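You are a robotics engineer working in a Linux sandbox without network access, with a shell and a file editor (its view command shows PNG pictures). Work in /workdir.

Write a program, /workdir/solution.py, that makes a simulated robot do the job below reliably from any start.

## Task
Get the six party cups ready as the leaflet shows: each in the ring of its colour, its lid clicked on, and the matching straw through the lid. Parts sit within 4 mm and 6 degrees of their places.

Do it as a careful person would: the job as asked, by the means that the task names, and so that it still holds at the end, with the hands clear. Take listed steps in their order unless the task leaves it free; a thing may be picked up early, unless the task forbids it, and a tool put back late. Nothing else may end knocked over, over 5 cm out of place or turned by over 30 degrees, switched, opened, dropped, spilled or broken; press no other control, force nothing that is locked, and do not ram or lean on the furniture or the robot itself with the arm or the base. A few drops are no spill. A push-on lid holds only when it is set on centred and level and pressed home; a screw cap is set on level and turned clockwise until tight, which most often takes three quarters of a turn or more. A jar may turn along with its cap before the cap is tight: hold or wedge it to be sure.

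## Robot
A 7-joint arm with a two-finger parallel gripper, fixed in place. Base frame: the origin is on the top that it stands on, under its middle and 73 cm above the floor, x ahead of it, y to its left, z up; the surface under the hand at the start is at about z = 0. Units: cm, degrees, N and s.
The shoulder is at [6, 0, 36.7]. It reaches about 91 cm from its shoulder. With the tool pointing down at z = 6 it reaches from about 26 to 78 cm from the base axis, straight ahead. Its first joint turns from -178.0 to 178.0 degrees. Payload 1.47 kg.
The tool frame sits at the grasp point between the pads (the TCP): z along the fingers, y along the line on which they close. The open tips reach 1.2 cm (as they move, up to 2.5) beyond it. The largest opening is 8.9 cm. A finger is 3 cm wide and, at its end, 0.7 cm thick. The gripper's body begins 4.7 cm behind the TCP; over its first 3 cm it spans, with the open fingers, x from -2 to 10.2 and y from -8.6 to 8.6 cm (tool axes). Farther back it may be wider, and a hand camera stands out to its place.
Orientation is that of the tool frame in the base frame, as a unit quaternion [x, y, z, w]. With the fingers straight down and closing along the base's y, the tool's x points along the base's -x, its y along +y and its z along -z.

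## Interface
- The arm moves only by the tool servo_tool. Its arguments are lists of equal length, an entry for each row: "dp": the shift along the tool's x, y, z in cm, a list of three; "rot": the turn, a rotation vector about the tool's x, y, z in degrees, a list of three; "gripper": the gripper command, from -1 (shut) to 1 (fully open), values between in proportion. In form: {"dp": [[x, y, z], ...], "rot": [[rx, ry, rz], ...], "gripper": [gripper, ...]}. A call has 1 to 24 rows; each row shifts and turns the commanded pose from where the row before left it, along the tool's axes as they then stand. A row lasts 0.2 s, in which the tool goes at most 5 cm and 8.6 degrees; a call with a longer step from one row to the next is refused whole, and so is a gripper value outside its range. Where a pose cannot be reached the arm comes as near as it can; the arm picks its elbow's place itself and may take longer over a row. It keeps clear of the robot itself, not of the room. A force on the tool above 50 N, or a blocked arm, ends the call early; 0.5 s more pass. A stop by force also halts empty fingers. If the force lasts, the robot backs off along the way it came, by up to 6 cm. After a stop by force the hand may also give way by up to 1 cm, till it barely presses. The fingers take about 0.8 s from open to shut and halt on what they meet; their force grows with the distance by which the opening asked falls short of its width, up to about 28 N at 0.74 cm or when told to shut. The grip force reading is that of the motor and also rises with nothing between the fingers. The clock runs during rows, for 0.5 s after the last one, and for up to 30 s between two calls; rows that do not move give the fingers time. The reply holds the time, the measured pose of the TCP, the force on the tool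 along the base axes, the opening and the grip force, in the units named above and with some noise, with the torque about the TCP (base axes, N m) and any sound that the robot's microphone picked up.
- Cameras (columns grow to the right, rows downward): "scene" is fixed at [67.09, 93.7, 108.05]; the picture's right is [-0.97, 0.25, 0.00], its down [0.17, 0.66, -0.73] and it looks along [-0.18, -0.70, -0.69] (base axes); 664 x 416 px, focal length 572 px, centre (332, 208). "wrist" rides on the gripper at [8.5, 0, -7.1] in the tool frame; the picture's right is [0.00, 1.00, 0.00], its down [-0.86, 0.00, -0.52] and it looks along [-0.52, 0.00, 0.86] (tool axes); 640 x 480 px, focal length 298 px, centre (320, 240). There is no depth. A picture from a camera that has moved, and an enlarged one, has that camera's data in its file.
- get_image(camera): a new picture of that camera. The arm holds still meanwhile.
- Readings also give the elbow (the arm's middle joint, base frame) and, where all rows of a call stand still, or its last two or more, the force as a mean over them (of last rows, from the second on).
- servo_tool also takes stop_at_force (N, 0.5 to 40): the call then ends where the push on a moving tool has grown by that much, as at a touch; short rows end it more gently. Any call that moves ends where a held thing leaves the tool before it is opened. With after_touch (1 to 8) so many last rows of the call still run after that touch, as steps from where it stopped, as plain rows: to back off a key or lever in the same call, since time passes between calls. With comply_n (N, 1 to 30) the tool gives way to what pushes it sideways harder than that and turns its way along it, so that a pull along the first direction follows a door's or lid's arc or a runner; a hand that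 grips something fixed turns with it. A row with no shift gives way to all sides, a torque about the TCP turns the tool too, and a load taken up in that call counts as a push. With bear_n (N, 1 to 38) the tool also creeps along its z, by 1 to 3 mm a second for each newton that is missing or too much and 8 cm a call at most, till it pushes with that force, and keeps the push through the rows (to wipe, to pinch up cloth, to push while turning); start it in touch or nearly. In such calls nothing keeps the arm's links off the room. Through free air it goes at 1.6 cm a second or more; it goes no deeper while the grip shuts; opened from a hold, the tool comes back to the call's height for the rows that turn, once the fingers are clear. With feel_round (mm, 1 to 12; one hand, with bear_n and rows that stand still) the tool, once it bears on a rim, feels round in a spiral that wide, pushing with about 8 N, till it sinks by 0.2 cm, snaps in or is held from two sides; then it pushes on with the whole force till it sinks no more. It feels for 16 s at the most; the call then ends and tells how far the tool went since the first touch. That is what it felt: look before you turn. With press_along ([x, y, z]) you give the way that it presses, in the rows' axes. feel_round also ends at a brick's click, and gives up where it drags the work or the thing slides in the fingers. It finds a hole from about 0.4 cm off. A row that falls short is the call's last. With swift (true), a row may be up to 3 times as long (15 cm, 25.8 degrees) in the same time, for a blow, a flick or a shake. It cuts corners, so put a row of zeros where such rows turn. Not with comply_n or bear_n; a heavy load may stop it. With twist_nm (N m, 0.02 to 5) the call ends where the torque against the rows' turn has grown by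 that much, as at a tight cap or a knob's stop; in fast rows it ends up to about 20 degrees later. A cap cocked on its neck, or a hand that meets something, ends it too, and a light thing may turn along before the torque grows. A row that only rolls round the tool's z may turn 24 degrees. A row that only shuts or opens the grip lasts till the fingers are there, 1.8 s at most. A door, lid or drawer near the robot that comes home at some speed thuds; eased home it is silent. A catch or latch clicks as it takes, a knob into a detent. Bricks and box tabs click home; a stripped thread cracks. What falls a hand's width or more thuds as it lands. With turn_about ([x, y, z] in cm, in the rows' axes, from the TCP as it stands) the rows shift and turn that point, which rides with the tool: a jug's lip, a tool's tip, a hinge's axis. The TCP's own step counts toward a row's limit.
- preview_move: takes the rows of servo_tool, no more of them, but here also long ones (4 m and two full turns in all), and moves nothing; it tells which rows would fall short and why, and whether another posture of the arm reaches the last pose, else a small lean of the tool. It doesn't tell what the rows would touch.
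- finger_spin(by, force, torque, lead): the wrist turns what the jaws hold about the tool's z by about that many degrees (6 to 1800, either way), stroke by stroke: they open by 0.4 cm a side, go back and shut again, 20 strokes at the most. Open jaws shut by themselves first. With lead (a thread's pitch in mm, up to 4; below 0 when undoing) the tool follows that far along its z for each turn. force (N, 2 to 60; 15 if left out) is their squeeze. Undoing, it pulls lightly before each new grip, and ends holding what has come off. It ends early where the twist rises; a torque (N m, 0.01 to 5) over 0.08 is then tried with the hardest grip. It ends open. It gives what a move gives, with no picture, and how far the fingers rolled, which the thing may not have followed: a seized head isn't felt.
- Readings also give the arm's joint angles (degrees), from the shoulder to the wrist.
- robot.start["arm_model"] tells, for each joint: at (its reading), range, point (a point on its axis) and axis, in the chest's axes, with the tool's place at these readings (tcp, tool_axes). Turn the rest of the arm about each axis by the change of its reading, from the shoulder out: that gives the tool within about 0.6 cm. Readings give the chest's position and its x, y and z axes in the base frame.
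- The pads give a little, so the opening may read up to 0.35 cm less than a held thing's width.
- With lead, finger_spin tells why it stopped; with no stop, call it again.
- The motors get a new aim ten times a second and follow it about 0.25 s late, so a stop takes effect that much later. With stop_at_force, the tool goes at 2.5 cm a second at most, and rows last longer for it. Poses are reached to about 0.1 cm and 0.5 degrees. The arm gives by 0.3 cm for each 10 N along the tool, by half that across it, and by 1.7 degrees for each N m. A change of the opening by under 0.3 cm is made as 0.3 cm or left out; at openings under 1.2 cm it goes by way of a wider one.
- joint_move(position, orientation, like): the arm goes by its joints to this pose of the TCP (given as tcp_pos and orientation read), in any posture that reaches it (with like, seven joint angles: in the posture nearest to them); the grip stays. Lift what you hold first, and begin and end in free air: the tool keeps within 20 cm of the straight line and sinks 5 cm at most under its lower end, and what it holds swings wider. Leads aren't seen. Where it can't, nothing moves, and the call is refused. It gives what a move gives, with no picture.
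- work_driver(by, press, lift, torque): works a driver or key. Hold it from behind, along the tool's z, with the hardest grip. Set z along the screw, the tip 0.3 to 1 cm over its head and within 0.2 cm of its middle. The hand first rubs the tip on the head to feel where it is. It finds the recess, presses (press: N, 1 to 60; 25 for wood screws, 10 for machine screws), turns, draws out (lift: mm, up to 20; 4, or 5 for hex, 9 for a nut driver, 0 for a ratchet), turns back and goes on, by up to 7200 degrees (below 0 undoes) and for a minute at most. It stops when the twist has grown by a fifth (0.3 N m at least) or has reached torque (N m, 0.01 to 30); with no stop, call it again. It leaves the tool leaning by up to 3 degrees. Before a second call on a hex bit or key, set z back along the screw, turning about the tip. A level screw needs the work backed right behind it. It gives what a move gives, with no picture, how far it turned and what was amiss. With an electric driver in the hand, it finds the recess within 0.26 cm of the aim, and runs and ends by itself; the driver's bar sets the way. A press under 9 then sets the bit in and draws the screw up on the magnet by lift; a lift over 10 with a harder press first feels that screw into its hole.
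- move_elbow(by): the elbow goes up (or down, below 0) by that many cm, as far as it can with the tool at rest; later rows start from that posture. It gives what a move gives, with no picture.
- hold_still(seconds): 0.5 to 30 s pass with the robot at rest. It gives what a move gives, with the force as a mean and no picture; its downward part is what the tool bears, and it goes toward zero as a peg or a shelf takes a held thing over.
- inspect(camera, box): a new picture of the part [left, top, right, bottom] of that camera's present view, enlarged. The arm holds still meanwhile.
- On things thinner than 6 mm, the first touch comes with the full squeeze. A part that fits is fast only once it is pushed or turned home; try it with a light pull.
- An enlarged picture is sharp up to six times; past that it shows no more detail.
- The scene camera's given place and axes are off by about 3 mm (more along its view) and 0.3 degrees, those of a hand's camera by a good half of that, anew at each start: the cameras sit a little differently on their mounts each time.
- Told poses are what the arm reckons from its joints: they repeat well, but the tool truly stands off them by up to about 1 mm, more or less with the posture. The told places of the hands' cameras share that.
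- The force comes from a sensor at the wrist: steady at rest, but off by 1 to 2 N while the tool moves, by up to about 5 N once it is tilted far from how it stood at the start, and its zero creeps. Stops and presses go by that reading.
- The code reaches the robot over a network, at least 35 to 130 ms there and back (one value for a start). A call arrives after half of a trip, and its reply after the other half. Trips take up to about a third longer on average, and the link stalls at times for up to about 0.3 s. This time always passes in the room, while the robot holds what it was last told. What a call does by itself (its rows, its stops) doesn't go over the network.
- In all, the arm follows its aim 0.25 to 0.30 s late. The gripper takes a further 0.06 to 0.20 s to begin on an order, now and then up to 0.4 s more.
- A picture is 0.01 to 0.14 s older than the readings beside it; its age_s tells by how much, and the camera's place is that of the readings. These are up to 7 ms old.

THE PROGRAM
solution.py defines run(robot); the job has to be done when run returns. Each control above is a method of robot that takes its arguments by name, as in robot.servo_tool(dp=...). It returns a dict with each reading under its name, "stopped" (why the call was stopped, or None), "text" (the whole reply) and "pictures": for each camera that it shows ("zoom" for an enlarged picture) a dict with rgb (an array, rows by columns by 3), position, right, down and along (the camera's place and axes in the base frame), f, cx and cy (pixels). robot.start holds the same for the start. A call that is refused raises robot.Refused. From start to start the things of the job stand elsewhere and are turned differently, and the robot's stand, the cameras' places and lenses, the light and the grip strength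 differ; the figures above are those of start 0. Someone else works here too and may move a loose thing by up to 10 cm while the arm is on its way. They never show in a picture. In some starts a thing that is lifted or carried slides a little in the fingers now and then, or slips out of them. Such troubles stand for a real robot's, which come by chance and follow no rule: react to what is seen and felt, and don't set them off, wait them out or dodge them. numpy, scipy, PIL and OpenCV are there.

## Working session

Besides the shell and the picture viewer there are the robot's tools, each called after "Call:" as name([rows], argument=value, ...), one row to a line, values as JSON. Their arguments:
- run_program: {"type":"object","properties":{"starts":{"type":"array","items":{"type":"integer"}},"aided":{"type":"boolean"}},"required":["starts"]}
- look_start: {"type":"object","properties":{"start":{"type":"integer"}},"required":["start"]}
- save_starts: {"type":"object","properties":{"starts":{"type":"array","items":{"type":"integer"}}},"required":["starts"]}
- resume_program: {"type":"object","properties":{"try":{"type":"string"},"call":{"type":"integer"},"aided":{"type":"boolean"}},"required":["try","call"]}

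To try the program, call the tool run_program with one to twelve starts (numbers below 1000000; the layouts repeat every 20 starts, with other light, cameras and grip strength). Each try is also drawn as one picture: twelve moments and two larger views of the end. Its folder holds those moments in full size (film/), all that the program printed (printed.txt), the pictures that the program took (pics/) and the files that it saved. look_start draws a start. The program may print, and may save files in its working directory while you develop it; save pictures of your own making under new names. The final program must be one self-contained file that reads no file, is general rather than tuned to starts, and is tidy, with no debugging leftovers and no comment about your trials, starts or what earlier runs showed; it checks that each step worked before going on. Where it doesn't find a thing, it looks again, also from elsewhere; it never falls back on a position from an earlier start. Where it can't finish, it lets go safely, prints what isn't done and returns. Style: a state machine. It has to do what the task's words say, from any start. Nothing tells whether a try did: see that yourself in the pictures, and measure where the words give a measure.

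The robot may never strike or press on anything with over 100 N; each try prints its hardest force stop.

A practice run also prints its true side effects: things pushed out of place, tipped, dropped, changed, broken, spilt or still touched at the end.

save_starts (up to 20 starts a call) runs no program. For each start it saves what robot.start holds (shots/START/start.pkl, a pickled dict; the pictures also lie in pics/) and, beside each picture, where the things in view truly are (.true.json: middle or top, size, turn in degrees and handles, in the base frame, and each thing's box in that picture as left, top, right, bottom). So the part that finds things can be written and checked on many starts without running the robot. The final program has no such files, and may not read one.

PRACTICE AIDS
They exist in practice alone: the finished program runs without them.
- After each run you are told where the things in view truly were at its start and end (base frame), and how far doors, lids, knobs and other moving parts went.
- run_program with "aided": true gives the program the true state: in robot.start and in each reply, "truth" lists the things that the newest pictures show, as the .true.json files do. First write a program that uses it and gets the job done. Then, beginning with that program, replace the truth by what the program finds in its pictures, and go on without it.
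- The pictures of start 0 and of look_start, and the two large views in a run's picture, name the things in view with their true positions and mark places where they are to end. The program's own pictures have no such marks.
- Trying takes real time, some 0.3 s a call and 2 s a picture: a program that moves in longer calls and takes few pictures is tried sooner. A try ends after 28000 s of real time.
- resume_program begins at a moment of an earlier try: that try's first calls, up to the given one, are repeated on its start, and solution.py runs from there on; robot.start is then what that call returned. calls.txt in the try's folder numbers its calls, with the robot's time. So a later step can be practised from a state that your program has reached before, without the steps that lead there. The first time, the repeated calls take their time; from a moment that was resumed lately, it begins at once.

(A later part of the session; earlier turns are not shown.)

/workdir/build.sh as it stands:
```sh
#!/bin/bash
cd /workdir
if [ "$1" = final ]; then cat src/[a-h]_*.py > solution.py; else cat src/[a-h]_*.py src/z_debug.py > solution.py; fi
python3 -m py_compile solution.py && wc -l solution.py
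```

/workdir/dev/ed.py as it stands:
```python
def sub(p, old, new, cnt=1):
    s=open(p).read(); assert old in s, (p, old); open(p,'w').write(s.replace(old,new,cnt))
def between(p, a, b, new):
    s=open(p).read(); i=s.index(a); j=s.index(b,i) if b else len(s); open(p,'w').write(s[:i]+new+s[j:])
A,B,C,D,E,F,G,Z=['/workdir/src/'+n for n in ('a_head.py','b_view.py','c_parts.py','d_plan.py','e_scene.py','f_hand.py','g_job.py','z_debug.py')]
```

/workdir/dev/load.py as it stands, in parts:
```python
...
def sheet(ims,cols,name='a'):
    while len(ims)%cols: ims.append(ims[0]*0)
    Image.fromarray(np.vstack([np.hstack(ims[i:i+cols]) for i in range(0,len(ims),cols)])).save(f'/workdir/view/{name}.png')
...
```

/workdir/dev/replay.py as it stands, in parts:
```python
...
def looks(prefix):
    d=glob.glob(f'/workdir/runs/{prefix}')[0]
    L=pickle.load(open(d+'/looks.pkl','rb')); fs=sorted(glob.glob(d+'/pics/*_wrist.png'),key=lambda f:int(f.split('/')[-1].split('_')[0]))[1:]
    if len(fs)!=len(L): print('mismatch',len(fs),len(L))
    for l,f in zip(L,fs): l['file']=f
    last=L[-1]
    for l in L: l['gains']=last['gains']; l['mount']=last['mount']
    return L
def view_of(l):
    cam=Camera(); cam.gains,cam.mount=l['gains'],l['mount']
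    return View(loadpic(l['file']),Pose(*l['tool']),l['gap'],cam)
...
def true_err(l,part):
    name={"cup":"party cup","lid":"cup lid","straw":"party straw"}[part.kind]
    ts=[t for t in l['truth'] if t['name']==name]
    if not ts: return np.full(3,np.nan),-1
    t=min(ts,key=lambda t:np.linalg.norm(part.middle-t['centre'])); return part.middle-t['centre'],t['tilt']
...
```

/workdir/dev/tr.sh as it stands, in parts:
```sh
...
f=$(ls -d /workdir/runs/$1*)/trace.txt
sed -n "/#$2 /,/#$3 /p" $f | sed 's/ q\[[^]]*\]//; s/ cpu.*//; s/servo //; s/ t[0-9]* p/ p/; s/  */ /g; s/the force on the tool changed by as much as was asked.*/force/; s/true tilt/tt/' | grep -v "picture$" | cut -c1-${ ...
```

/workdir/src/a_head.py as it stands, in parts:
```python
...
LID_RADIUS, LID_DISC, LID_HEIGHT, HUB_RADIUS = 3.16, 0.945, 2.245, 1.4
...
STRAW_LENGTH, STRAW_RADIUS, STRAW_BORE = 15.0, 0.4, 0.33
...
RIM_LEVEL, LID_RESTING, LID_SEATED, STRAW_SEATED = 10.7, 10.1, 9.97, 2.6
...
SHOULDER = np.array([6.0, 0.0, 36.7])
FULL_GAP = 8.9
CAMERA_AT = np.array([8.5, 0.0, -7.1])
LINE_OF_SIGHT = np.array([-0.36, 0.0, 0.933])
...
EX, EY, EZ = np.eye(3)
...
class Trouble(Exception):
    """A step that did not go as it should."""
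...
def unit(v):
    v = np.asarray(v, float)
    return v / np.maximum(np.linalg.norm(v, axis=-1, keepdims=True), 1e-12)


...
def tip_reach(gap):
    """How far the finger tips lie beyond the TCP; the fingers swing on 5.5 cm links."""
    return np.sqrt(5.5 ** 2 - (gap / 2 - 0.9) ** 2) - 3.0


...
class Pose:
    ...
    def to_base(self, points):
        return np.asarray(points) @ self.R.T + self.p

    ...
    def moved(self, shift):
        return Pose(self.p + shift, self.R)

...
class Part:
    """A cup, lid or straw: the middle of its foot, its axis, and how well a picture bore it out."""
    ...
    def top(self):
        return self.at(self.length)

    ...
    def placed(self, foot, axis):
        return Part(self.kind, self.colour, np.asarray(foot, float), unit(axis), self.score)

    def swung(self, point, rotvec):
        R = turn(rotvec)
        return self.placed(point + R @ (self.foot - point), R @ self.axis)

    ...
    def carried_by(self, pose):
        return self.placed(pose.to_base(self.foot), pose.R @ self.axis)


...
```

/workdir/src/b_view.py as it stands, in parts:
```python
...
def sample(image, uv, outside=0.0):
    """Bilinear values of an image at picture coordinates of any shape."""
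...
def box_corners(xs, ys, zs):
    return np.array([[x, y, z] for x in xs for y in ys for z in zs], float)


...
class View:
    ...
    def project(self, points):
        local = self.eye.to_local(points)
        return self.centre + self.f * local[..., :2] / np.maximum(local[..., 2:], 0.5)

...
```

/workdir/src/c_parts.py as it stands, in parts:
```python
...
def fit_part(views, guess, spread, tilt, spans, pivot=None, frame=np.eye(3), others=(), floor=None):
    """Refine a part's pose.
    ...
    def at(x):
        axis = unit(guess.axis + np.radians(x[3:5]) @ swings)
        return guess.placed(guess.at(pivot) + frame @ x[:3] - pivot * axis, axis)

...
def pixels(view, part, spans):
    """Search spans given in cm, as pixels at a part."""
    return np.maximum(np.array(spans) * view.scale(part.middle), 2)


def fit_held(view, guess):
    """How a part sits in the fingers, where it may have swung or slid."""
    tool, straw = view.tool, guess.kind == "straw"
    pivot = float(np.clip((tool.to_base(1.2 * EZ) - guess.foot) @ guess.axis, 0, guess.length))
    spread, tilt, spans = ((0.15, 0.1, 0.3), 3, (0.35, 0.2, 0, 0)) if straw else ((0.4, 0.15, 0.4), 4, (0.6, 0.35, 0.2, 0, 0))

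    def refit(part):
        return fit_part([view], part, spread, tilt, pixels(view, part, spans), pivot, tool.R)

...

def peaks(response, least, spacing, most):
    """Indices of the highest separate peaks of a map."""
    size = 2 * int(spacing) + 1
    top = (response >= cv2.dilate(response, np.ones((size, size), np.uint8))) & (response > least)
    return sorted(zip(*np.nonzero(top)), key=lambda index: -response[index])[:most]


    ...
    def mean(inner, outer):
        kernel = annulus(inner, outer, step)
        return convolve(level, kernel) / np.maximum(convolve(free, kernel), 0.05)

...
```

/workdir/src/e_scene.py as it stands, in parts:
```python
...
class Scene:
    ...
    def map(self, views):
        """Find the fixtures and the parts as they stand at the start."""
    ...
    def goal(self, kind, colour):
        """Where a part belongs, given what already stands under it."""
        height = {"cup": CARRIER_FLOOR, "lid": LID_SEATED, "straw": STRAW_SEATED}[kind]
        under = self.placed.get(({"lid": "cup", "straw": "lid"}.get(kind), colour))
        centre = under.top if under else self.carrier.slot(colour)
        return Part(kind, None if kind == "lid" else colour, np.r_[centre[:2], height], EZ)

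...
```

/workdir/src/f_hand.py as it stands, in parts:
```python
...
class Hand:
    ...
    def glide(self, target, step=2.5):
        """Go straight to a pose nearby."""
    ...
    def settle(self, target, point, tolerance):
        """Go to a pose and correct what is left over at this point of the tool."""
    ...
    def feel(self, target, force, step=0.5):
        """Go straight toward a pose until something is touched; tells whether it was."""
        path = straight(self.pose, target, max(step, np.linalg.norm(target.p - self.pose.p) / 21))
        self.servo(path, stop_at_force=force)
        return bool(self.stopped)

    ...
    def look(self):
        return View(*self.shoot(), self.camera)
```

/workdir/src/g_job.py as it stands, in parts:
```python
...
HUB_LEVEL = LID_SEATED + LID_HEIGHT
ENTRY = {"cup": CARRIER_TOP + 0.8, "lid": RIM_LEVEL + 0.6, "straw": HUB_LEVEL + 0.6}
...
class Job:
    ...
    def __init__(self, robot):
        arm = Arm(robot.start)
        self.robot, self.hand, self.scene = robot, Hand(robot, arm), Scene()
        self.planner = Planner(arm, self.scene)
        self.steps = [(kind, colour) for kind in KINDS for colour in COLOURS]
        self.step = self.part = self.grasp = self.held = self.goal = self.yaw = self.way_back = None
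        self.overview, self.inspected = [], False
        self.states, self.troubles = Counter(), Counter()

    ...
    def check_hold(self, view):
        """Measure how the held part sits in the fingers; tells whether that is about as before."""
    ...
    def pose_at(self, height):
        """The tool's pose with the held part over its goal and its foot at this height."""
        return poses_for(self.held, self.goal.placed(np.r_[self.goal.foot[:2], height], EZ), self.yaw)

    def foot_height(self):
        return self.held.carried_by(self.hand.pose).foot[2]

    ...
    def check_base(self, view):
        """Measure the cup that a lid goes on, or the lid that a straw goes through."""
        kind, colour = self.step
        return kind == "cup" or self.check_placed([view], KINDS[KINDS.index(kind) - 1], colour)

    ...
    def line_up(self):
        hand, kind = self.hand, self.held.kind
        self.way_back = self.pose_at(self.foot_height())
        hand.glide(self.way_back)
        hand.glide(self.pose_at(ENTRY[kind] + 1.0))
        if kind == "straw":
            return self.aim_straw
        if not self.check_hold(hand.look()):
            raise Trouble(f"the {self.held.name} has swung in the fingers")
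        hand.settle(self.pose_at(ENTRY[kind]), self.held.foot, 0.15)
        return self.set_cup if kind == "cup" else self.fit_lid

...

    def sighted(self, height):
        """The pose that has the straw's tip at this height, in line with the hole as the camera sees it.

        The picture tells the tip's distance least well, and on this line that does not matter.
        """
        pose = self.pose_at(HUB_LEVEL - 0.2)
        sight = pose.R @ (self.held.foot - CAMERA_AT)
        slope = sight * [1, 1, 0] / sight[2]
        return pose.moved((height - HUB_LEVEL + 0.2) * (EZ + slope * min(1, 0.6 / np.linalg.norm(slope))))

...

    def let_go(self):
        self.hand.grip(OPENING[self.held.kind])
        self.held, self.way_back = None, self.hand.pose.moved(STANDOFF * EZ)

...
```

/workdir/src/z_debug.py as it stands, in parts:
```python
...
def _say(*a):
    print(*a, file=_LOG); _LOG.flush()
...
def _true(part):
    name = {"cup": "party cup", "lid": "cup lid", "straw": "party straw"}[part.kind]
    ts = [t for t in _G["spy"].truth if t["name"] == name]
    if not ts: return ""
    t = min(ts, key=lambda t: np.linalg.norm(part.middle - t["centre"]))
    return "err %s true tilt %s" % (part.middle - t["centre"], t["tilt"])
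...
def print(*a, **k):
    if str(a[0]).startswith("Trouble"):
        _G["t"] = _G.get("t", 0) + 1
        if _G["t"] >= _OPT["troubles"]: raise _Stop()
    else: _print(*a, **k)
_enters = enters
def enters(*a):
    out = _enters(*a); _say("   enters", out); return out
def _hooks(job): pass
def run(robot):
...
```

View /workdir/view/a.png

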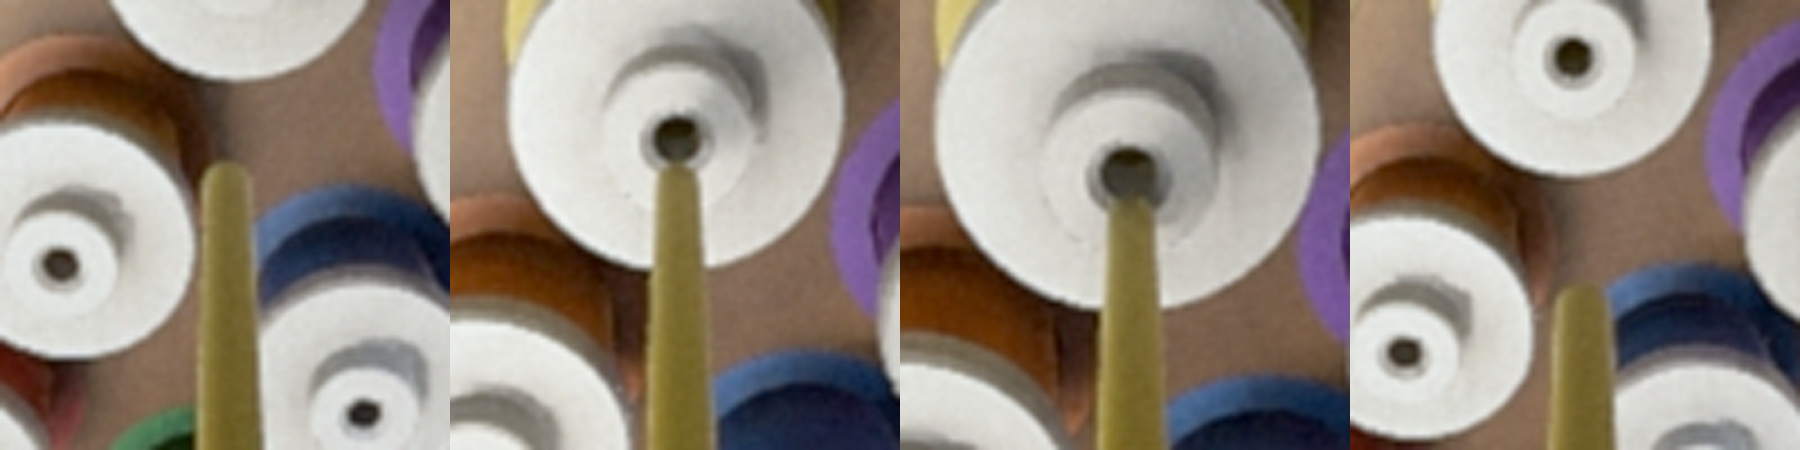

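View /workdir/view/b.png

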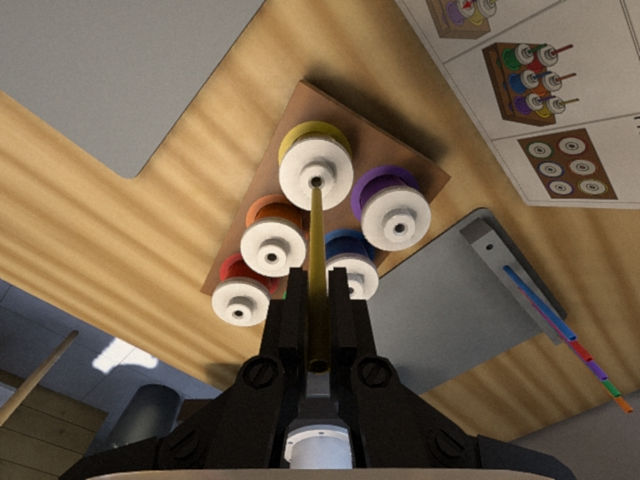

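```bash
cd /workdir/dev; cat > e1.py <<'E'
from ed import *
between(C,'def fit_held(view, guess):','def peaks(','''def fit_held(view, guess, floor=None):
    """How a part sits in the fingers, where it may have swung or slid. What is under the height floor is hidden."""
    tool, straw = view.tool, guess.kind == "straw"
    pivot = float(np.clip((tool.to_base(1.2 * EZ) - guess.foot) @ guess.axis, 0, guess.length))
    spread, tilt, spans = ((0.15, 0.1, 0.3), 3, (0.35, 0.2, 0, 0)) if straw else ((0.4, 0.15, 0.4), 4, (0.6, 0.35, 0.2, 0, 0))

    def refit(part):
        return fit_part([view], part, spread, tilt, pixels(view, part, spans), pivot, tool.R, floor=floor)

    def swings(part, axis, angles):
        return [part.swung(part.top if straw else part.at(pivot), angle * axis) for angle in angles]

    def slides(part, way, lengths):
        return [part.placed(part.foot + length * way, part.axis) for length in lengths]

    def better(best, starts):
        rival = max(map(refit, starts), key=lambda part: part.score)
        return max(refit(rival), rival, key=lambda part: part.score) if rival.score > best.score + 0.08 else best

    best, closing = refit(guess), tool.R[:, 1]
    sideways = unit(np.cross(guess.axis, closing))
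    if floor is not None:
        return better(best, slides(guess, guess.axis, np.arange(0.3, 2.0, 0.3)))
    if straw:
        best = better(best, swings(guess, closing, np.arange(-30, 31, 2.5)))
        sight, lengths = unit(view.eye.p - best.foot), np.arange(-1.2, 3.7, 0.4)
        feet = best.foot + np.outer(lengths, sight) / max(sight @ best.axis, 0.5)
        return better(best, [best.placed(foot, top - foot) for foot, top in zip(feet, best.at(STRAW_LENGTH + lengths))])
    best = better(best, swings(guess, closing, (-30, -20, -10, 10, 20, 30)))
    shifts = (-1.6, -0.8, 0.8, 1.6)
    return better(best, slides(best, best.axis, shifts) + slides(best, sideways, shifts) + swings(best, sideways, (-10, 10)))


''')
sub(G,'''        hand.glide(self.pose_at(ENTRY[kind] + 1.0))
        if kind == "straw":
            return self.aim_straw
''','''        if kind == "straw":
            return self.aim_straw
        hand.glide(self.pose_at(ENTRY[kind] + 1.0))
''')
between(G,'    def sighted(self, height):','    def let_go(','''    def sighted(self, height, level):
        """The pose with the straw's tip at this height, on the line of sight to the lid's axis at that level.

        A picture tells the tip's distance least well, and on this line that does not matter.
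        """
        pose = self.pose_at(level)
        sight = pose.R @ (self.held.foot - CAMERA_AT)
        return pose.moved((height - level) * sight / sight[2])

    def aim_straw(self):
        """Measure the tip against the white of the lid beside the hub, and the hole in the same picture."""
        hand, before = self.hand, self.held.foot
        pose = self.sighted(HUB_LEVEL + 1.6, LID_SEATED + LID_DISC)
        hand.glide(pose.moved((HUB_RADIUS + LID_RADIUS) / 2 * pose.R[:, 1]))
        view = hand.look()
        if not self.check_hold(view):
            raise Trouble(f"the {self.held.name} has swung in the fingers")
        if self.check_base(view):
            self.goal = self.scene.goal(*self.step)
        return self.thread_straw if np.linalg.norm(self.held.foot - before) < 0.8 else self.aim_straw

    def thread_straw(self):
        """Put the tip a little way into the hole and go on down. A straw that misses slides up in the fingers."""
        hand, held = self.hand, self.held
        hand.glide(self.sighted(HUB_LEVEL + 1.2, HUB_LEVEL))
        hand.settle(self.sighted(ENTRY["straw"], HUB_LEVEL), held.foot, 0.06)
        blocked = hand.feel(self.sighted(HUB_LEVEL - 0.5, HUB_LEVEL), 4.0, 0.15) or hand.feel(self.pose_at(HUB_LEVEL - 1.3), 4.0, 0.2)
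        view = hand.look()
        if not blocked and fit_held(view, held.carried_by(view.tool), HUB_LEVEL + 0.3).foot[2] < HUB_LEVEL - 0.6:
            fingers = hand.pose.to_base(box_corners((-1.5, 1.5), (0,), (tip_reach(hand.gap),)))[:, 2].min()
            hand.feel(self.pose_at(max(STRAW_SEATED, self.foot_height() - fingers + HUB_LEVEL + 0.4)), 4.0)
            if self.foot_height() < HUB_LEVEL - 6:
                return self.release
        slide = min(HUB_LEVEL - self.foot_height(), (PALM - held.top[2]) / min(held.axis[2], -0.1))
        self.held = held.placed(held.at(slide), held.axis)
        raise Trouble("the straw missed the hole")

''')
sub(A,'FULL_GAP = 8.9\n','FULL_GAP, PALM = 8.9, -4.7\n')
between(Z,'_enters = enters','def _hooks','''_fit_held = fit_held
def fit_held(view, guess, floor=None):
    out = _fit_held(view, guess, floor)
    if floor: _say("   slid %.2f s%.2f" % (out.foot[2] - guess.foot[2], out.score), _true(out))
    return out
''')
E
python3 e1.py; cat > t21.py <<'E'
from replay import *
import sys
for run in sys.argv[1:]:
    for l in looks(run):
        if l['state']=='thread_straw':
            v=view_of(l); g=Part(**l['held']).carried_by(v.tool); s=fit_held(v,g,HUB_LEVEL+0.3)
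            print(run,l['n'],g.colour,'lean %.0f'%np.degrees(np.arcsin(l['held']['axis'][0])),'foot %.1f slid %.2f s%.2f'%(g.foot[2],s.foot[2]-g.foot[2],s.score),'guess err',true_err(l,g)[0],'fit err',true_err(l,s)[0])
E
python3 t21.py 022_start7 020_start7 020_start2 | head -50; python3 resume.py 020_start7 lid green "dict(troubles=5)"
```

```text
022_start7 401 yellow lean -2 foot 10.6 slid 1.55 s0.45 guess err [ 0.27  0.01 -1.7 ] fit err [ 0.37 -0.01 -0.15]
022_start7 420 yellow lean 10 foot 10.6 slid -0.03 s0.37 guess err [-0.47 -0.36 -4.79] fit err [-0.43 -0.35 -4.83]
022_start7 437 yellow lean 10 foot 10.6 slid 0.04 s0.39 guess err [-0.52 -0.25 -4.69] fit err [-0.5  -0.25 -4.65]
022_start7 456 yellow lean 8 foot 10.6 slid -0.05 s0.27 guess err [-0.67  0.12 -4.69] fit err [-0.64  0.08 -4.73]
020_start7 396 yellow lean 1 foot 11.2 slid -0.07 s0.51 guess err [-0.36  0.04 -1.1 ] fit err [-0.44  0.   -1.17]
020_start7 428 orange lean 12 foot 11.2 slid -0.07 s0.42 guess err [-0.39 -0.04 -0.33] fit err [-0.37 -0.02 -0.4 ]
020_start7 1247 red lean 7 foot 11.2 slid -0.03 s0.48 guess err [-0.63 -0.21 -0.42] fit err [-0.61 -0.21 -0.45]
020_start7 1311 red lean 33 foot 11.1 slid -0.05 s0.73 guess err [ 1.11 -2.34 -0.  ] fit err [ 1.13 -2.4  -0.05]
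020_start7 1339 purple lean -1 foot 11.1 slid 1.56 s0.73 guess err [-0.15  0.01 -0.3 ] fit err [ 0.02 -0.04  1.25]
020_start7 1386 blue lean -2 foot 11.1 slid -0.09 s0.55 guess err [-0.15  0.   -0.26] fit err [-0.16  0.   -0.35]
020_start7 1539 red lean 38 foot 11.1 slid 0.01 s0.18 guess err [ 0.95 -1.56  0.74] fit err [ 0.97 -1.55  0.75]
020_start7 2265 green lean 12 foot 11.2 slid 0.11 s0.38 guess err [-0.02  0.89 -0.4 ] fit err [-0.02  0.93 -0.29]
020_start7 2433 green lean 80 foot 11.1 slid -0.02 s0.21 guess err [-0.33 -0.79 -0.21] fit err [-0.27 -0.72 -0.23]
020_start7 2445 green lean 85 foot 11.2 slid 0.04 s0.41 guess err [-0.53 -1.33 -1.08] fit err [-0.59 -1.54 -1.04]
020_start2 413 yellow lean 11 foot 11.1 slid -0.04 s0.33 guess err [-0.07  1.26 -0.6 ] fit err [-0.08  1.26 -0.64]
020_start2 1288 orange lean 23 foot 11.3 slid 1.70 s0.35 guess err [-0.54  0.46 -1.75] fit err [-0.52  0.45 -0.05]
020_start2 1301 orange lean 19 foot 11.2 slid 0.08 s0.20 guess err [-0.61  0.38 -1.08] fit err [-0.65  0.41 -1.01]
020_start2 1321 orange lean 18 foot 11.2 slid 0.06 s0.21 guess err [-0.53  0.5  -1.08] fit err [-0.56  0.55 -1.02]
020_start2 1414 orange lean -54 foot 11.1 slid 1.07 s0.65 guess err [-0.48  0.51 -1.06] fit err [-0.62  0.57  0.01]
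020_start2 1436 orange lean -57 foot 11.1 slid -0.13 s0.51 guess err [-0.56  1.06 -1.28] fit err [-0.62  1.17 -1.41]
020_start2 1502 orange lean 37 foot 11.1 slid 0.00 s0.11 guess err [ 0.19  0.32 -1.17] fit err [ 0.2   0.3  -1.17]
020_start2 1672 red lean 2 foot 11.2 slid 0.14 s0.50 guess err [-1.13  0.9  -1.15] fit err [-1.15  0.94 -1.  ]
020_start2 1686 red lean 10 foot 11.1 slid -0.06 s0.41 guess err [-0.67  0.75 -1.59] fit err [-0.64  0.71 -1.65]
020_start2 1934 purple lean 11 foot 11.8 slid 0.79 s0.65 guess err [ 0.52  0.2  -0.58] fit err [0.14 0.08 0.2 ]
020_start2 1947 purple lean 9 foot 11.2 slid 0.60 s0.44 guess err [ 0.51  0.23 -1.09] fit err [ 0.67  0.28 -0.49]
020_start2 1965 purple lean 8 foot 11.1 slid 1.41 s0.54 guess err [-0.19 -0.81 -1.91] fit err [-0.16 -0.57 -0.5 ]
020_start2 1998 purple lean 14 foot 11.2 slid 1.75 s0.75 guess err [-0.12 -0.32 -4.34] fit err [-0.06 -0.11 -2.59]
020_start2 2226 purple lean 35 foot 11.1 slid 1.51 s0.88 guess err [-0.87 -0.78  0.22] fit err [-0.87 -0.8   1.74]
020_start2 2410 purple lean -13 foot 11.2 slid 0.08 s0.48 guess err [-0.55  0.94 -1.15] fit err [-0.57  0.96 -1.07]
020_start2 2446 blue lean 9 foot 11.2 slid -0.03 s0.41 guess err [-0.68  0.01 -0.24] fit err [-0.67 -0.   -0.26]
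020_start2 2511 blue lean -43 foot 11.2 slid 1.64 s0.74 guess err [ 0.04  1.59 -1.44] fit err [0.03 1.32 0.19]
020_start2 2523 blue lean -37 foot 11.2 slid -0.10 s0.51 guess err [-0.59  1.96 -2.91] fit err [-0.58  1.93 -3.  ]
020_start2 2624 blue lean 35 foot 11.2 slid 1.52 s0.91 guess err [-0.8  -1.47  0.52] fit err [-0.81 -1.52  2.04]
020_start2 2684 blue lean 37 foot 11.1 slid -0.08 s0.30 guess err [-1.49 -0.99 -0.64] fit err [-1.52 -1.08 -0.72]
020_start2 2748 blue lean -33 foot 11.1 slid -0.01 s0.67 guess err [ 0.13  1.22 -0.16] fit err [ 0.13  1.22 -0.17]
020_start2 2846 green lean 13 foot 11.2 slid 1.56 s0.33 guess err [-0.4   0.31  0.05] fit err [-0.29  0.19  1.61]
resume 020_start7 call 372
```

```bash
cd /workdir/dev; cat > t22.py <<'E'
from replay import *
import sys
ims=[];ims2=[]
for run,ns in (('022_start7',[401]),('020_start7',[396,428,1247,1339,1386]),('020_start2',[1414,1672,1934,2446])):
    L=looks(run)
    for i,l in enumerate(L):
        if l['n'] in ns:
            for q,out in ((L[i-1],ims),(l,ims2)):
                v=view_of(q); g=Part(**l['held']).carried_by(v.tool); c=v.project(g.top); x,y=int(c[0]),int(c[1])
                im=np.pad(np.uint8(np.clip(v.rgb,0,1)**0.5*255),((100,100),(0,0),(0,0)))[y+100-70:y+100+80,x-30:x+30].copy()
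                im=cv2.resize(im,None,fx=3,fy=3,interpolation=cv2.INTER_CUBIC); cv2.putText(im,str(q['n']),(3,12),0,0.45,(255,255,0),1); cv2.line(im,(0,210),(15,210),(0,255,0),1); out.append(im)
sheet(ims+ims2,len(ims))
E
python3 t22.py
```

```text
(no output)
```

View /workdir/view/a.png

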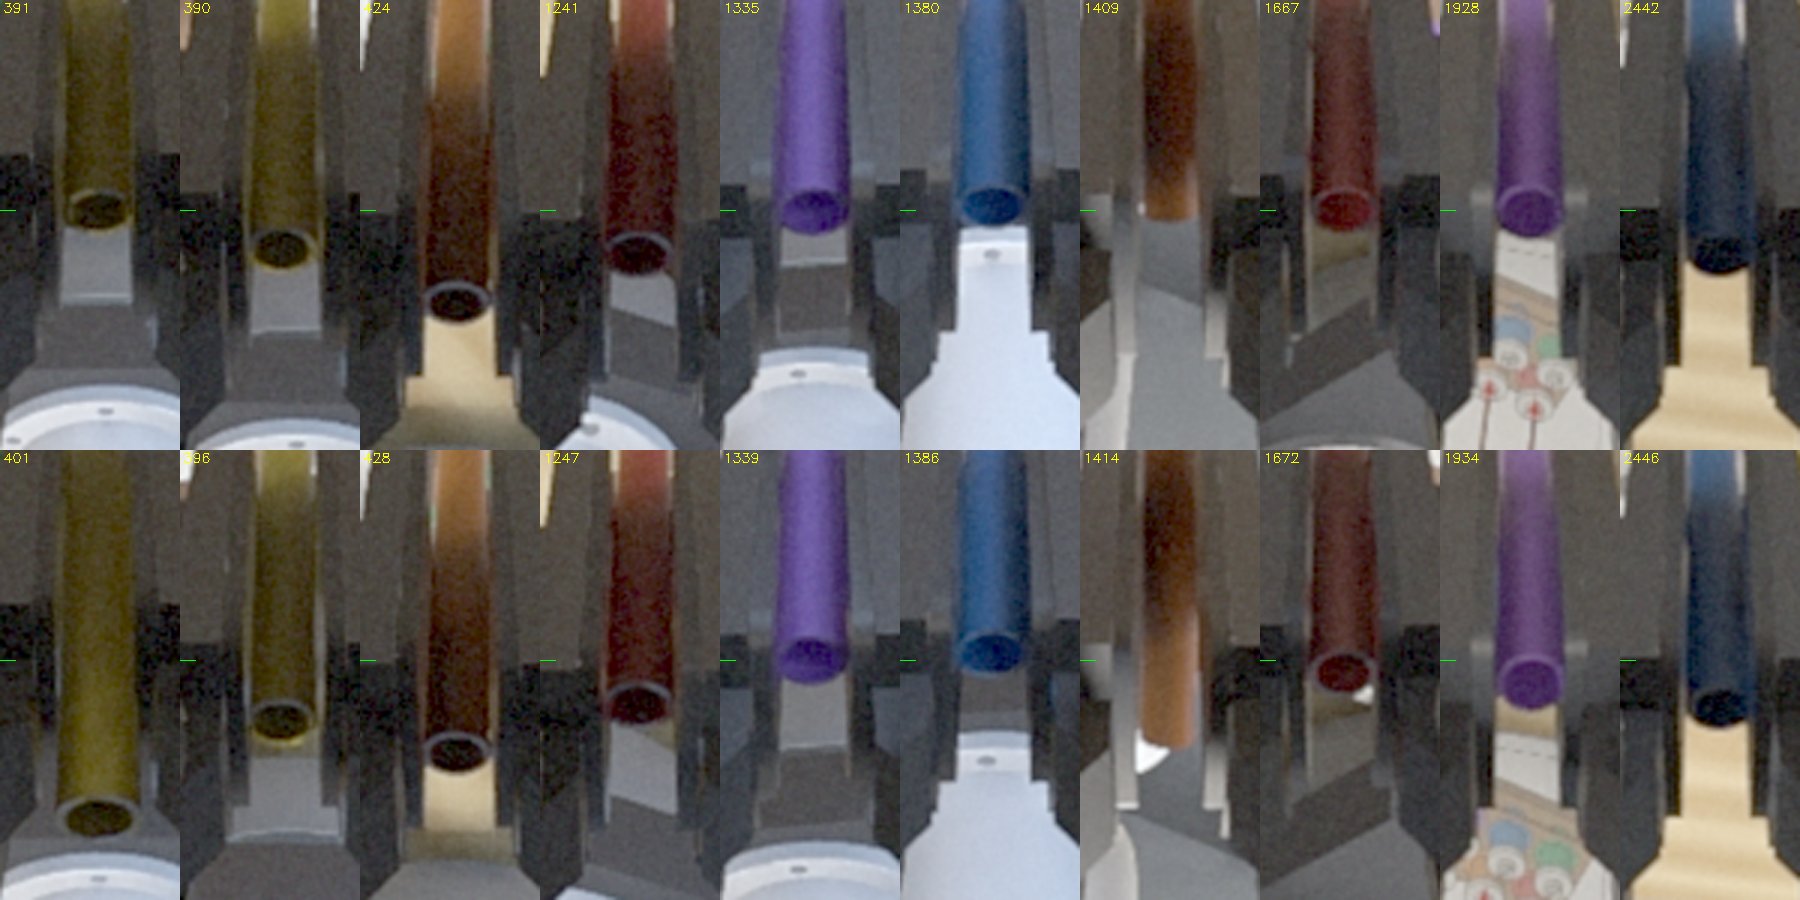

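```bash
cd /workdir/dev; cat > e1.py <<'E'
from ed import *
sub(C,'''def fit_held(view, guess, floor=None):
    """How a part sits in the fingers, where it may have swung or slid. What is under the height floor is hidden."""''','''def fit_held(view, guess):
    """How a part sits in the fingers, where it may have swung or slid."""''')
sub(C,', pivot, tool.R, floor=floor)',', pivot, tool.R)')
sub(C,'''    if floor is not None:
        return better(best, slides(guess, guess.axis, np.arange(0.3, 2.0, 0.3)))
''','')
sub(C,'def peaks(','''def upper_end(view, held):
    """The height along a held straw's axis up to which its colour runs in the picture."""
    heights = STRAW_LENGTH + np.arange(-1.8, 2.8, 0.05)
    uv = view.project(view.tool.to_base(held.at(heights)[:, None] + np.outer(np.linspace(-0.2, 0.2, 9), EY)))
    rgb = sample(view.rgb, uv).mean(1) + 0.005
    tint = rgb / rgb.sum(1, keepdims=True)
    own = np.median(tint[:20], 0)
    unlike = np.linalg.norm(tint - own, axis=1) / np.linalg.norm(own - 1 / 3)
    return heights[np.cumsum(0.55 - np.minimum(unlike, 1)).argmax()]


def peaks(''')
between(Z,'_fit_held = fit_held','def _hooks','''_upper_end = upper_end
def upper_end(view, held):
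    out = _upper_end(view, held); _say("   upper end %.2f" % out, _true(held.carried_by(view.tool)))
    return out
''')
E
python3 e1.py; cat > t21.py <<'E'
from replay import *
import sys
for run in sys.argv[1:]:
    L=looks(run)
    for i,l in enumerate(L):
        if l['state']=='thread_straw':
            h=Part(**l['held']); o=[];t=[]
            for q in (L[i-1],l):
                v=view_of(q); o.append(upper_end(v,h)); t.append(-true_err(q,h.carried_by(v.tool))[0][2])
            print(l['n'],h.colour,'lean %.0f'%np.degrees(np.arcsin(h.axis[0])),'ends %.2f %.2f'%tuple(o),'slid %.2f true %.2f (%.1f)'%(o[1]-o[0],t[1]-t[0],t[0]))
E
python3 t21.py 022_start7 020_start7 020_start2 | head -50
```

```text
401 yellow lean -2 ends 15.15 16.65 slid 1.50 true 1.77 (-0.1)
420 yellow lean 10 ends 17.75 17.75 slid 0.00 true 0.00 (4.8)
437 yellow lean 10 ends 17.75 17.75 slid 0.00 true 0.07 (4.6)
456 yellow lean 8 ends 17.75 17.75 slid 0.00 true 0.02 (4.7)
396 yellow lean 1 ends 15.75 16.15 slid 0.40 true 0.30 (0.8)
428 orange lean 12 ends 16.00 16.00 slid 0.00 true -0.00 (0.3)
1247 red lean 7 ends 15.80 15.80 slid 0.00 true -0.01 (0.4)
1311 red lean 33 ends 17.75 17.75 slid 0.00 true 0.03 (-0.0)
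1339 purple lean -1 ends 15.25 15.25 slid 0.00 true -0.05 (0.3)
1386 blue lean -2 ends 15.15 15.15 slid 0.00 true -0.06 (0.3)
1539 red lean 38 ends 15.35 15.30 slid -0.05 true 0.06 (-0.8)
2265 green lean 12 ends 15.95 15.55 slid -0.40 true -0.00 (0.4)
2433 green lean 80 ends 15.35 15.65 slid 0.30 true -0.12 (0.3)
2445 green lean 85 ends 14.80 14.80 slid 0.00 true -0.01 (1.1)
413 yellow lean 11 ends 15.80 15.80 slid 0.00 true 0.04 (0.6)
1288 orange lean 23 ends 15.80 15.80 slid 0.00 true 0.08 (1.7)
1301 orange lean 19 ends 14.40 14.40 slid 0.00 true 0.10 (1.0)
1321 orange lean 18 ends 15.45 15.45 slid 0.00 true -0.01 (1.1)
1414 orange lean -54 ends 15.05 16.10 slid 1.05 true 1.10 (-0.0)
1436 orange lean -57 ends 16.70 16.70 slid 0.00 true 0.00 (1.3)
1502 orange lean 37 ends 17.30 17.30 slid 0.00 true 2.70 (-1.5)
1672 red lean 2 ends 15.25 15.30 slid 0.05 true 0.16 (1.0)
1686 red lean 10 ends 17.10 17.10 slid 0.00 true -0.11 (1.7)
1934 purple lean 11 ends 14.80 15.05 slid 0.25 true 0.34 (0.2)
1947 purple lean 9 ends 14.65 15.20 slid 0.55 true 0.54 (0.6)
1965 purple lean 8 ends 16.40 15.85 slid -0.55 true -0.15 (2.1)
1998 purple lean 14 ends 17.75 17.75 slid 0.00 true -0.05 (4.4)
2226 purple lean 35 ends 17.20 17.30 slid 0.10 true 0.01 (-0.2)
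2410 purple lean -13 ends 14.75 15.05 slid 0.30 true 0.34 (0.8)
2446 blue lean 9 ends 15.65 15.70 slid 0.05 true -0.08 (0.3)
2511 blue lean -43 ends 16.05 15.65 slid -0.40 true -0.06 (1.5)
2523 blue lean -37 ends 17.75 15.35 slid -2.40 true -0.03 (2.9)
2624 blue lean 35 ends 16.65 16.00 slid -0.65 true 0.13 (-0.6)
2684 blue lean 37 ends 15.05 15.15 slid 0.10 true 0.03 (0.6)
2748 blue lean -33 ends 15.05 15.05 slid 0.00 true -0.01 (0.2)
2846 green lean 13 ends 14.40 14.25 slid -0.15 true 0.04 (-0.1)
```

```bash
cd /workdir/dev; cat > e1.py <<'E'
from ed import *
between(G,'    def aim_straw(self):','    def let_go(','''    def aim_straw(self):
        """Measure the tip against the white of the lid beside the hub, and the hole in the same picture."""
        hand, before = self.hand, self.held.foot
        pose = self.sighted(HUB_LEVEL + 1.6, LID_SEATED + LID_DISC)
        hand.glide(pose.moved((HUB_RADIUS + LID_RADIUS) / 2 * pose.R[:, 1]))
        view = hand.look()
        if not self.check_hold(view):
            raise Trouble(f"the {self.held.name} has swung in the fingers")
        if self.check_base(view):
            self.goal = self.scene.goal(*self.step)
        self.straw_end = upper_end(view, self.held)
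        return self.thread_straw if np.linalg.norm(self.held.foot - before) < 0.8 else self.aim_straw

    def thread_straw(self):
        """Put the tip a little way into the hole and go on down. A straw that misses slides up in the fingers."""
        hand, held = self.hand, self.held
        hand.glide(self.sighted(HUB_LEVEL + 1.2, HUB_LEVEL))
        hand.settle(self.sighted(ENTRY["straw"], HUB_LEVEL), held.foot, 0.06)
        blocked = hand.feel(self.sighted(HUB_LEVEL - 0.5, HUB_LEVEL), 4.0, 0.15) or hand.feel(self.pose_at(HUB_LEVEL - 1.5), 4.0, 0.2)
        if not blocked and upper_end(hand.look(), held) < self.straw_end + 0.85:
            fingers = hand.pose.to_base(box_corners((-1.5, 1.5), (0,), (tip_reach(hand.gap),)))[:, 2].min()
            hand.feel(self.pose_at(max(STRAW_SEATED, self.foot_height() - fingers + HUB_LEVEL + 0.4)), 4.0)
            if self.foot_height() < HUB_LEVEL - 6:
                return self.release
        slide = min(HUB_LEVEL - self.foot_height(), (PALM - held.top[2]) / min(held.axis[2], -0.1))
        self.held = held.placed(held.at(slide), held.axis)
        raise Trouble("the straw missed the hole")

''')
sub(G,'self.step = self.part = self.grasp = self.held = self.goal = self.yaw = self.way_back = None','self.step = self.part = self.grasp = self.held = self.goal = self.yaw = self.way_back = self.straw_end = None')
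E
python3 e1.py; python3 resume.py 020_start7 lid green "dict(troubles=5)"
```

```text
resume 020_start7 call 372
```

Call:
resume_program(try="020_start7", call=372, aided=true)

```text
start 7: the program ran to its end; ended at 1147 s after 428 calls; force stops 0; side effects: none; picture: runs/023_start7/film.png
truly, at the start (base frame, cm): cup carrier middle [42.2, 1.2, 2.9], turned -29.0 degrees; party cup middle [48.8, 26.7, 4.6], turned -145.0 degrees; party straw middle [34.1, -26.8, 8.1], turned -135.0 degrees; party cup middle [82.1, 26.2, 4.9], turned -120.0 degrees; party straw middle [24.7, -36.1, 8.1], turned -135.0 degrees; party cup middle [68.5, 17.7, 4.9], turned 47.0 degrees; party straw middle [40.3, -20.6, 8.1], turned -135.0 degrees; party cup middle [71.6, 35.6, 4.9], turned -18.0 degrees; party straw middle [27.8, -33.0, 8.1], turned -135.0 degrees; party cup middle [59.0, 34.4, 4.9], turned -4.0 degrees; party straw middle [37.2, -23.7, 8.1], turned -135.0 degrees; party cup middle [55.9, 16.7, 4.9], turned -99.0 degrees; party straw middle [30.9, -29.9, 8.1], turned -135.0 degrees; cup lid middle [23.7, -6.1, 1.7], turned -135.0 degrees; cup lid middle [17.0, -12.7, 1.7], turned -135.0 degrees; cup lid middle [10.3, -19.4, 1.7], turned -135.0 degrees
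truly, at the end (base frame, cm): cup carrier middle [42.3, 1.2, 2.9], turned -29.0 degrees; party cup middle [37.2, 8.8, 6.5], turned -175.0 degrees; party straw middle [37.1, 8.8, 10.1], turned -158.0 degrees; party cup middle [44.2, 4.9, 6.5], turned 150.0 degrees; party straw middle [44.3, 4.9, 10.1], turned -23.0 degrees; party cup middle [51.4, 0.8, 6.5], turned 29.0 degrees; party straw middle [51.4, 0.8, 10.1], turned -154.0 degrees; party cup middle [33.0, 1.6, 6.5], turned 62.0 degrees; party straw middle [32.9, 1.5, 10.1], turned -73.0 degrees; party cup middle [40.2, -2.5, 6.5], turned -109.0 degrees; party straw middle [40.1, -2.5, 10.1], turned -91.0 degrees; party cup middle [47.4, -6.5, 6.5], turned -91.0 degrees; party straw middle [47.4, -6.6, 10.1], turned -52.0 degrees; cup lid middle [44.2, 4.9, 11.1], turned -79.0 degrees; cup lid middle [37.2, 8.8, 11.1], turned -91.0 degrees; cup lid middle [40.2, -2.5, 11.1], turned -44.0 degrees
stopped by the trouble limit
```

```bash
cd /workdir; python3 dev/sum.py 023 20; grep -n "upper end\|check_hold\|check_placed\|== \(aim\|thread\|inspect\|search\|approach\)" runs/023_start7/trace.txt | sed 's/ cpu.*//; s/  */ /g' | cut -c1-150 | head -120
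```

```text
023_start7 rel 6 catch  snap 0 pinch 2:0.6 3:0.6 3:0.9 17:0.6 20:0.6 6:1.5 20:0.0 cpu 54 | stopped by the trouble limit
      #628 inspect green straw
      #675 search orange straw: the orange straw is not to be seen
            found orange straw [ 45.81 -16.08   7.44] tilt 37.4 s0.42 [-0.47 -0.39  0.79] err [ -5.11 -12.38   3.3 ] true tilt 1
      #737 take orange straw: the fingers missed the orange straw
      #741 approach orange straw: the orange straw is not where it was
      #777 search orange straw: the orange straw is not to be seen
            found orange straw [43.13 -7.97  4.34] tilt 52.3 s0.35 [ 0.01 -0.79  0.61] err [-4.21 -7.3  -1.17] true tilt 1
      #800 take orange straw: the orange straw is not where it was
2:== approach ('straw', 'yellow')
21: check_hold yellow straw [-0.05 -0.12 14.2 ] tilt 179.4 s0.80 axis [ -0.09 0.61 -57.3 ] err [0.09 0.02 0.01] true tilt 1 True
23: check_placed lid [51.4 0.84 10. ] tilt 0.1 s0.79 err [ 7.2 -4.06 0.02] true tilt 0 True
26:== aim_straw ('straw', 'yellow')
29: check_hold yellow straw [-0.13 -0.07 14.21] tilt 179.5 s0.87 axis [ 0.11 0.48 -57.3 ] err [ 0.04 -0.06 -0.03] true tilt 1 True
30: check_placed lid [51.42 0.86 10.01] tilt 1.1 s0.78 err [ 7.24 -4.04 0.03] true tilt 0 True
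31: upper end 15.20 err [ 0.04 -0.06 -0.03] true tilt 1
32:== thread_straw ('straw', 'yellow')
38: upper end 15.15 err [-0.03 -0.08 0.06] true tilt 0
44: check_placed yellow straw [51.49 0.85 2.65] tilt 0.5 s0.35 err [0.07 0.09 0.05] true tilt 0 True
46:== approach ('straw', 'orange')
69: check_hold orange straw [-0.18 -0.02 14.23] tilt 179.5 s0.80 axis [ 0.37 0.35 -57.3 ] err [-0.02 -0.02 -0.03] true tilt 0 True
71: check_placed lid [44.11 4.9 10.02] tilt 0.6 s0.79 err [-0.08 -0.01 0.04] true tilt 0 True
74:== aim_straw ('straw', 'orange')
77: check_hold orange straw [-0.22 0.04 14.24] tilt 179.5 s0.79 axis [ 0.48 0.19 -57.3 ] err [ 0.01 -0.12 -0.03] true tilt 1 True
78: check_placed lid [44.08 4.94 10.02] tilt 0.4 s0.67 err [-0.11 0.04 0.04] true tilt 0 True
79: upper end 15.10 err [ 0.01 -0.12 -0.03] true tilt 1
80:== thread_straw ('straw', 'orange')
87: upper end 14.65 err [ 0.03 -0.06 0.02] true tilt 1
93: check_placed orange straw [44.09 4.85 2.55] tilt 0.1 s0.34 err [-0.19 -0.05 -0.05] true tilt 1 True
95:== approach ('straw', 'red')
116: check_hold red straw [-0. 0.05 14.22] tilt 179.8 s0.86 axis [ 0.05 -0.17 -57.3 ] err [-0.06 -0.07 -0.07] true tilt 0 True
118: check_placed lid [37.15 8.81 10.01] tilt 0.6 s0.76 err [-0.06 0.01 0.03] true tilt 0 True
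121:== aim_straw ('straw', 'red')
124: check_hold red straw [-0.02 0.04 14.2 ] tilt 179.9 s0.82 axis [ 0.09 -0.06 -57.3 ] err [-0.07 -0.05 -0.08] true tilt 0 True
125: check_placed lid [37.19 8.87 10.01] tilt 0.9 s0.76 err [-0.01 0.09 0.03] true tilt 0 True
126: upper end 15.10 err [-0.07 -0.05 -0.08] true tilt 0
127:== thread_straw ('straw', 'red')
136: upper end 15.05 err [ 0.05 0. -0.01] true tilt 0
142: check_placed red straw [37.25 8.95 2.64] tilt 0.6 s0.53 err [0.1 0.09 0.04] true tilt 0 True
144:== approach ('straw', 'purple')
195: check_hold purple straw [-0.01 0. 14.26] tilt 179.9 s0.94 axis [ 0. 0.07 -57.3 ] err [-0.01 -0. -0.02] true tilt 0 True
197: check_placed lid [47.16 -6.5 10.01] tilt 0.6 s0.75 err [ 6.96 -4.01 0.04] true tilt 0 True
200:== aim_straw ('straw', 'purple')
203: check_hold purple straw [-0.13 -0.02 14.25] tilt 179.4 s0.94 axis [ 0.55 0.2 -57.3 ] err [-0.05 -0. -0.02] true tilt 0 True
204: check_placed lid [47.19 -6.45 10.02] tilt 1.0 s0.77 err [ 7.01 -3.94 0.04] true tilt 0 True
205: upper end 15.20 err [-0.05 -0. -0.02] true tilt 0
206:== thread_straw ('straw', 'purple')
213: upper end 13.70 err [-0.07 0.08 8.18] true tilt 4
219: check_placed purple straw [47.22 -6.48 2.59] tilt 0.3 s0.37 err [-0.18 0.08 -0.01] true tilt 1 True
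221:== approach ('straw', 'blue')
276: check_hold blue straw [ 0. 0.01 14.3 ] tilt 179.9 s0.97 axis [ 0.1 0.06 -57.3 ] err [-0.08 -0.04 -0.1 ] true tilt 0 True
278: check_placed lid [40.12 -2.49 10.01] tilt 0.1 s0.75 err [-0.08 0.01 0.03] true tilt 0 True
281:== aim_straw ('straw', 'blue')
284: check_hold blue straw [-0.11 0.01 14.34] tilt 179.5 s0.94 axis [ 0.46 0.03 -57.3 ] err [-0.11 0.03 -0.16] true tilt 1 True
285: check_placed lid [40.1 -2.46 10.01] tilt 0.2 s0.71 err [-0.09 0.04 0.03] true tilt 0 True
286: upper end 15.25 err [-0.11 0.03 -0.16] true tilt 1
287:== thread_straw ('straw', 'blue')
293: upper end 15.25 err [-0.18 0.06 -0.12] true tilt 0
299: check_placed blue straw [40.11 -2.47 2.57] tilt 0.3 s0.35 err [ 0.01 -0.01 -0.03] true tilt 1 True
301:== approach ('straw', 'green')
328: check_hold green straw [-0.17 0.02 14.31] tilt 179.6 s0.90 axis [ 0.37 -0.02 -57.3 ] err [-0.06 -0.06 -0.17] true tilt 0 True
330: check_placed lid [32.97 1.53 9.97] tilt 0.9 s0.75 err [-7.23 4.02 -0. ] true tilt 0 True
333:== aim_straw ('straw', 'green')
336: check_hold green straw [-0.16 0.03 14.33] tilt 179.7 s0.90 axis [ 0.24 -0.06 -57.3 ] err [-0.09 -0.04 -0.13] true tilt 0 True
337: check_placed lid [33. 1.53 9.98] tilt 1.4 s0.75 err [-7.18 4.01 0.01] true tilt 0 True
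338: upper end 15.10 err [-0.09 -0.04 -0.13] true tilt 0
339:== thread_straw ('straw', 'green')
348: upper end 15.10 err [-0.1 0. -0.19] true tilt 0
354: check_placed green straw [33.08 1.44 2.46] tilt 0.5 s0.50 err [ 0.15 -0.01 -0.14] true tilt 1 True
356:== inspect ('straw', 'green')
365: check_placed yellow straw [51.42 0.71 2.46] tilt 0.2 s0.45 err [ 0.03 -0.06 -0.14] true tilt 0 True
366: check_placed orange straw [44.1 4.81 2.55] tilt 0.1 s0.34 err [-0.19 -0.08 -0.05] true tilt 1 False
367: check_placed lid [44.18 4.87 10.04] tilt 0.6 s0.75 err [-0.03 -0.02 0.06] true tilt 0 True
368: check_placed red straw [37.28 8.75 2.43] tilt 0.9 s0.34 err [ 0.07 -0. -0.17] true tilt 0 True
369: check_placed purple straw [47.22 -6.49 2.59] tilt 0.3 s0.37 err [-0.19 0.07 -0.01] true tilt 1 False
370: check_placed lid [47.42 -6.55 10.02] tilt 0.9 s0.68 err [ 7.21 -4.04 0.04] true tilt 0 True
371: check_placed blue straw [40.11 -2.53 2.57] tilt 0.3 s0.35 err [ 0.02 -0.07 -0.03] true tilt 1 False
372: check_placed lid [40.17 -2.51 10.05] tilt 0.6 s0.74 err [-0.03 0. 0.07] true tilt 0 True
373: check_placed green straw [32.85 1.41 2.42] tilt 0.9 s0.33 err [ 0.06 -0.02 -0.18] true tilt 1 True
375:== search ('straw', 'orange')
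404:== search ('straw', 'orange')
413:== approach ('straw', 'orange')
470:== approach ('straw', 'orange')
477:== search ('straw', 'orange')
505:== search ('straw', 'orange')
514:== approach ('straw', 'orange')
```

```bash
cd /workdir; sed -n '144,194p;221,275p;301,327p' runs/023_start7/trace.txt | grep -v "g1\.[345]" | sed 's/ q\[[^]]*\]//; s/ cpu.*//; s/servo //; s/ t[0-9]* p/ p/; s/  */ /g' | awk '/ n1 /{printf "%s ", $NF; next}{print}' | cut -c1-250
```

```text
== approach ('straw', 'purple')
 #467 n11 p[ 39.87 -11.75 23.27] F[-0.5 -0.3 0.1] g2.65/0.1 
 #469 n10 p[ 31.03 -29.92 22.22] F[-0.2 -0.2 -0.2] g2.65/0.1 
 #470 picture
 locate purple straw [ 30.94 -29.96 0.6 ] tilt 0.2 s0.61 err [ 0.01 -0.07 -0. ] true tilt 0 True
 grasp lean 0 grounded False cost 0.62
== take ('straw', 'purple')
 #471 n4 p[ 30.85 -30.01 19.34] F[-0.5 -0.4 0.1] g2.65/0.0 
 #472 n12 p[ 30.87 -29.98 14.76] F[-0.5 -0.4 0.2] g2.65/0.1 
 #473 picture
 locate purple straw [ 30.89 -29.97 0.6 ] tilt 0.2 s0.59 err [-0.01 -0.05 0. ] true tilt 0 True
 #474 n2 p[ 30.89 -29.97 14.79] F[-0.5 -0.3 0. ] g2.65/0.2 
g0.88/0.1 g0.80/0.3 g0.80/0.2 g0.80/0.4 g0.80/0.1 g0.80/0.2 g0.80/0.1 g0.80/0.0 g0.80/0.0 g0.80/0.1 g0.80/0.1 g0.80/0.0 g0.80/0.0 g0.80/0.2 g0.80/0.1 g0.80/0.0 g0.80/0.6  #509 n6 p[ 30.87 -29.97 22.21] F[-0.4 -0.3 -0.2] g0.80/0.4 
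== carry ('straw', 'purple')
 #511 n11 p[ 37.42 -23.58 33.82] F[-0.7 -0.6 0. ] g0.80/0.1 
 #513 n11 p[45.32 -6.24 33.8 ] F[-0.6 -0.4 -0.2] g0.80/0.1 
 #514 picture
== approach ('straw', 'blue')
 #529 n8 p[ 37.28 -23.74 22.21] F[-0.6 -0.3 0. ] g2.60/0.1 
 #530 picture
 locate blue straw [ 37.21 -23.72 0.6 ] tilt 0.2 s0.61 err [ 0.03 -0.04 -0. ] true tilt 0 True
 grasp lean 0 grounded False cost 0.56
== take ('straw', 'blue')
 #531 n4 p[ 37.3 -23.85 19.27] F[-0.5 -0.3 -0.1] g2.60/0.1 
 #532 n11 p[ 37.21 -23.75 14.76] F[-0.5 -0.2 0. ] g2.60/0.0 
 #533 picture
 locate blue straw [ 37.17 -23.71 0.6 ] tilt 0.1 s0.81 err [-0.03 -0.03 -0. ] true tilt 0 True
 #534 n2 p[ 37.19 -23.75 14.78] F[-0.6 -0.2 0.1] g2.60/0.1 
g0.80/0.2 g0.80/0.4 g0.80/0.1 g0.80/0.1 g0.80/0.0 g0.80/0.0 g0.80/0.1 g0.80/0.1 g0.80/0.0 g0.80/0.0 g0.80/0.0 g0.80/0.0 g0.80/0.0 g0.80/0.1 g0.80/0.1 g0.80/0.1 g0.80/0.1 g0.80/0.0 g0.80/0.1 g0.80/0.6  #575 n6 p[ 37.14 -23.72 22.25] F[-0.6 -0.1 0. ] g
== carry ('straw', 'blue')
 #577 n9 p[38.29 -2.33 33.79] F[-0.8 -0.4 -0.2] g0.80/0.3 
 #578 picture
== approach ('straw', 'green')
 #592 n12 p[ 27.78 -33.13 22.29] F[-0.7 -0.3 0. ] g2.60/0.1 
 #593 picture
 locate green straw [ 27.87 -33.08 0.6 ] tilt 0.2 s0.64 err [ 0.07 -0.1 -0. ] true tilt 0 True
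 grasp lean 0 grounded False cost 0.61
== take ('straw', 'green')
 #594 n4 p[ 27.83 -33.16 19.31] F[-0.5 -0.4 0.2] g2.60/0.0 
 #595 n12 p[ 27.91 -33.1 14.78] F[-0.9 -0.3 0.2] g2.60/0.1 
 #596 picture
 locate green straw [ 27.81 -33.05 0.6 ] tilt 0.0 s0.81 err [ 0.01 -0.05 -0. ] true tilt 0 True
 #597 n2 p[ 27.83 -33.11 14.77] F[-0.5 -0.4 0.1] g2.60/0.0 
g0.80/0.2 g0.80/0.0 g0.80/0.1 g0.80/0.1 g0.85/0.0 g0.72/1.5  #610 n6 p[ 27.82 -33.08 22.26] F[-0.7 -0.4 -0.1] g0.72/1.4 
== carry ('straw', 'green')
 #612 n14 p[31.3 1.45 33.93] F[-0.6 -0.5 0.2] g0.72/1.3 
 #613 picture
```

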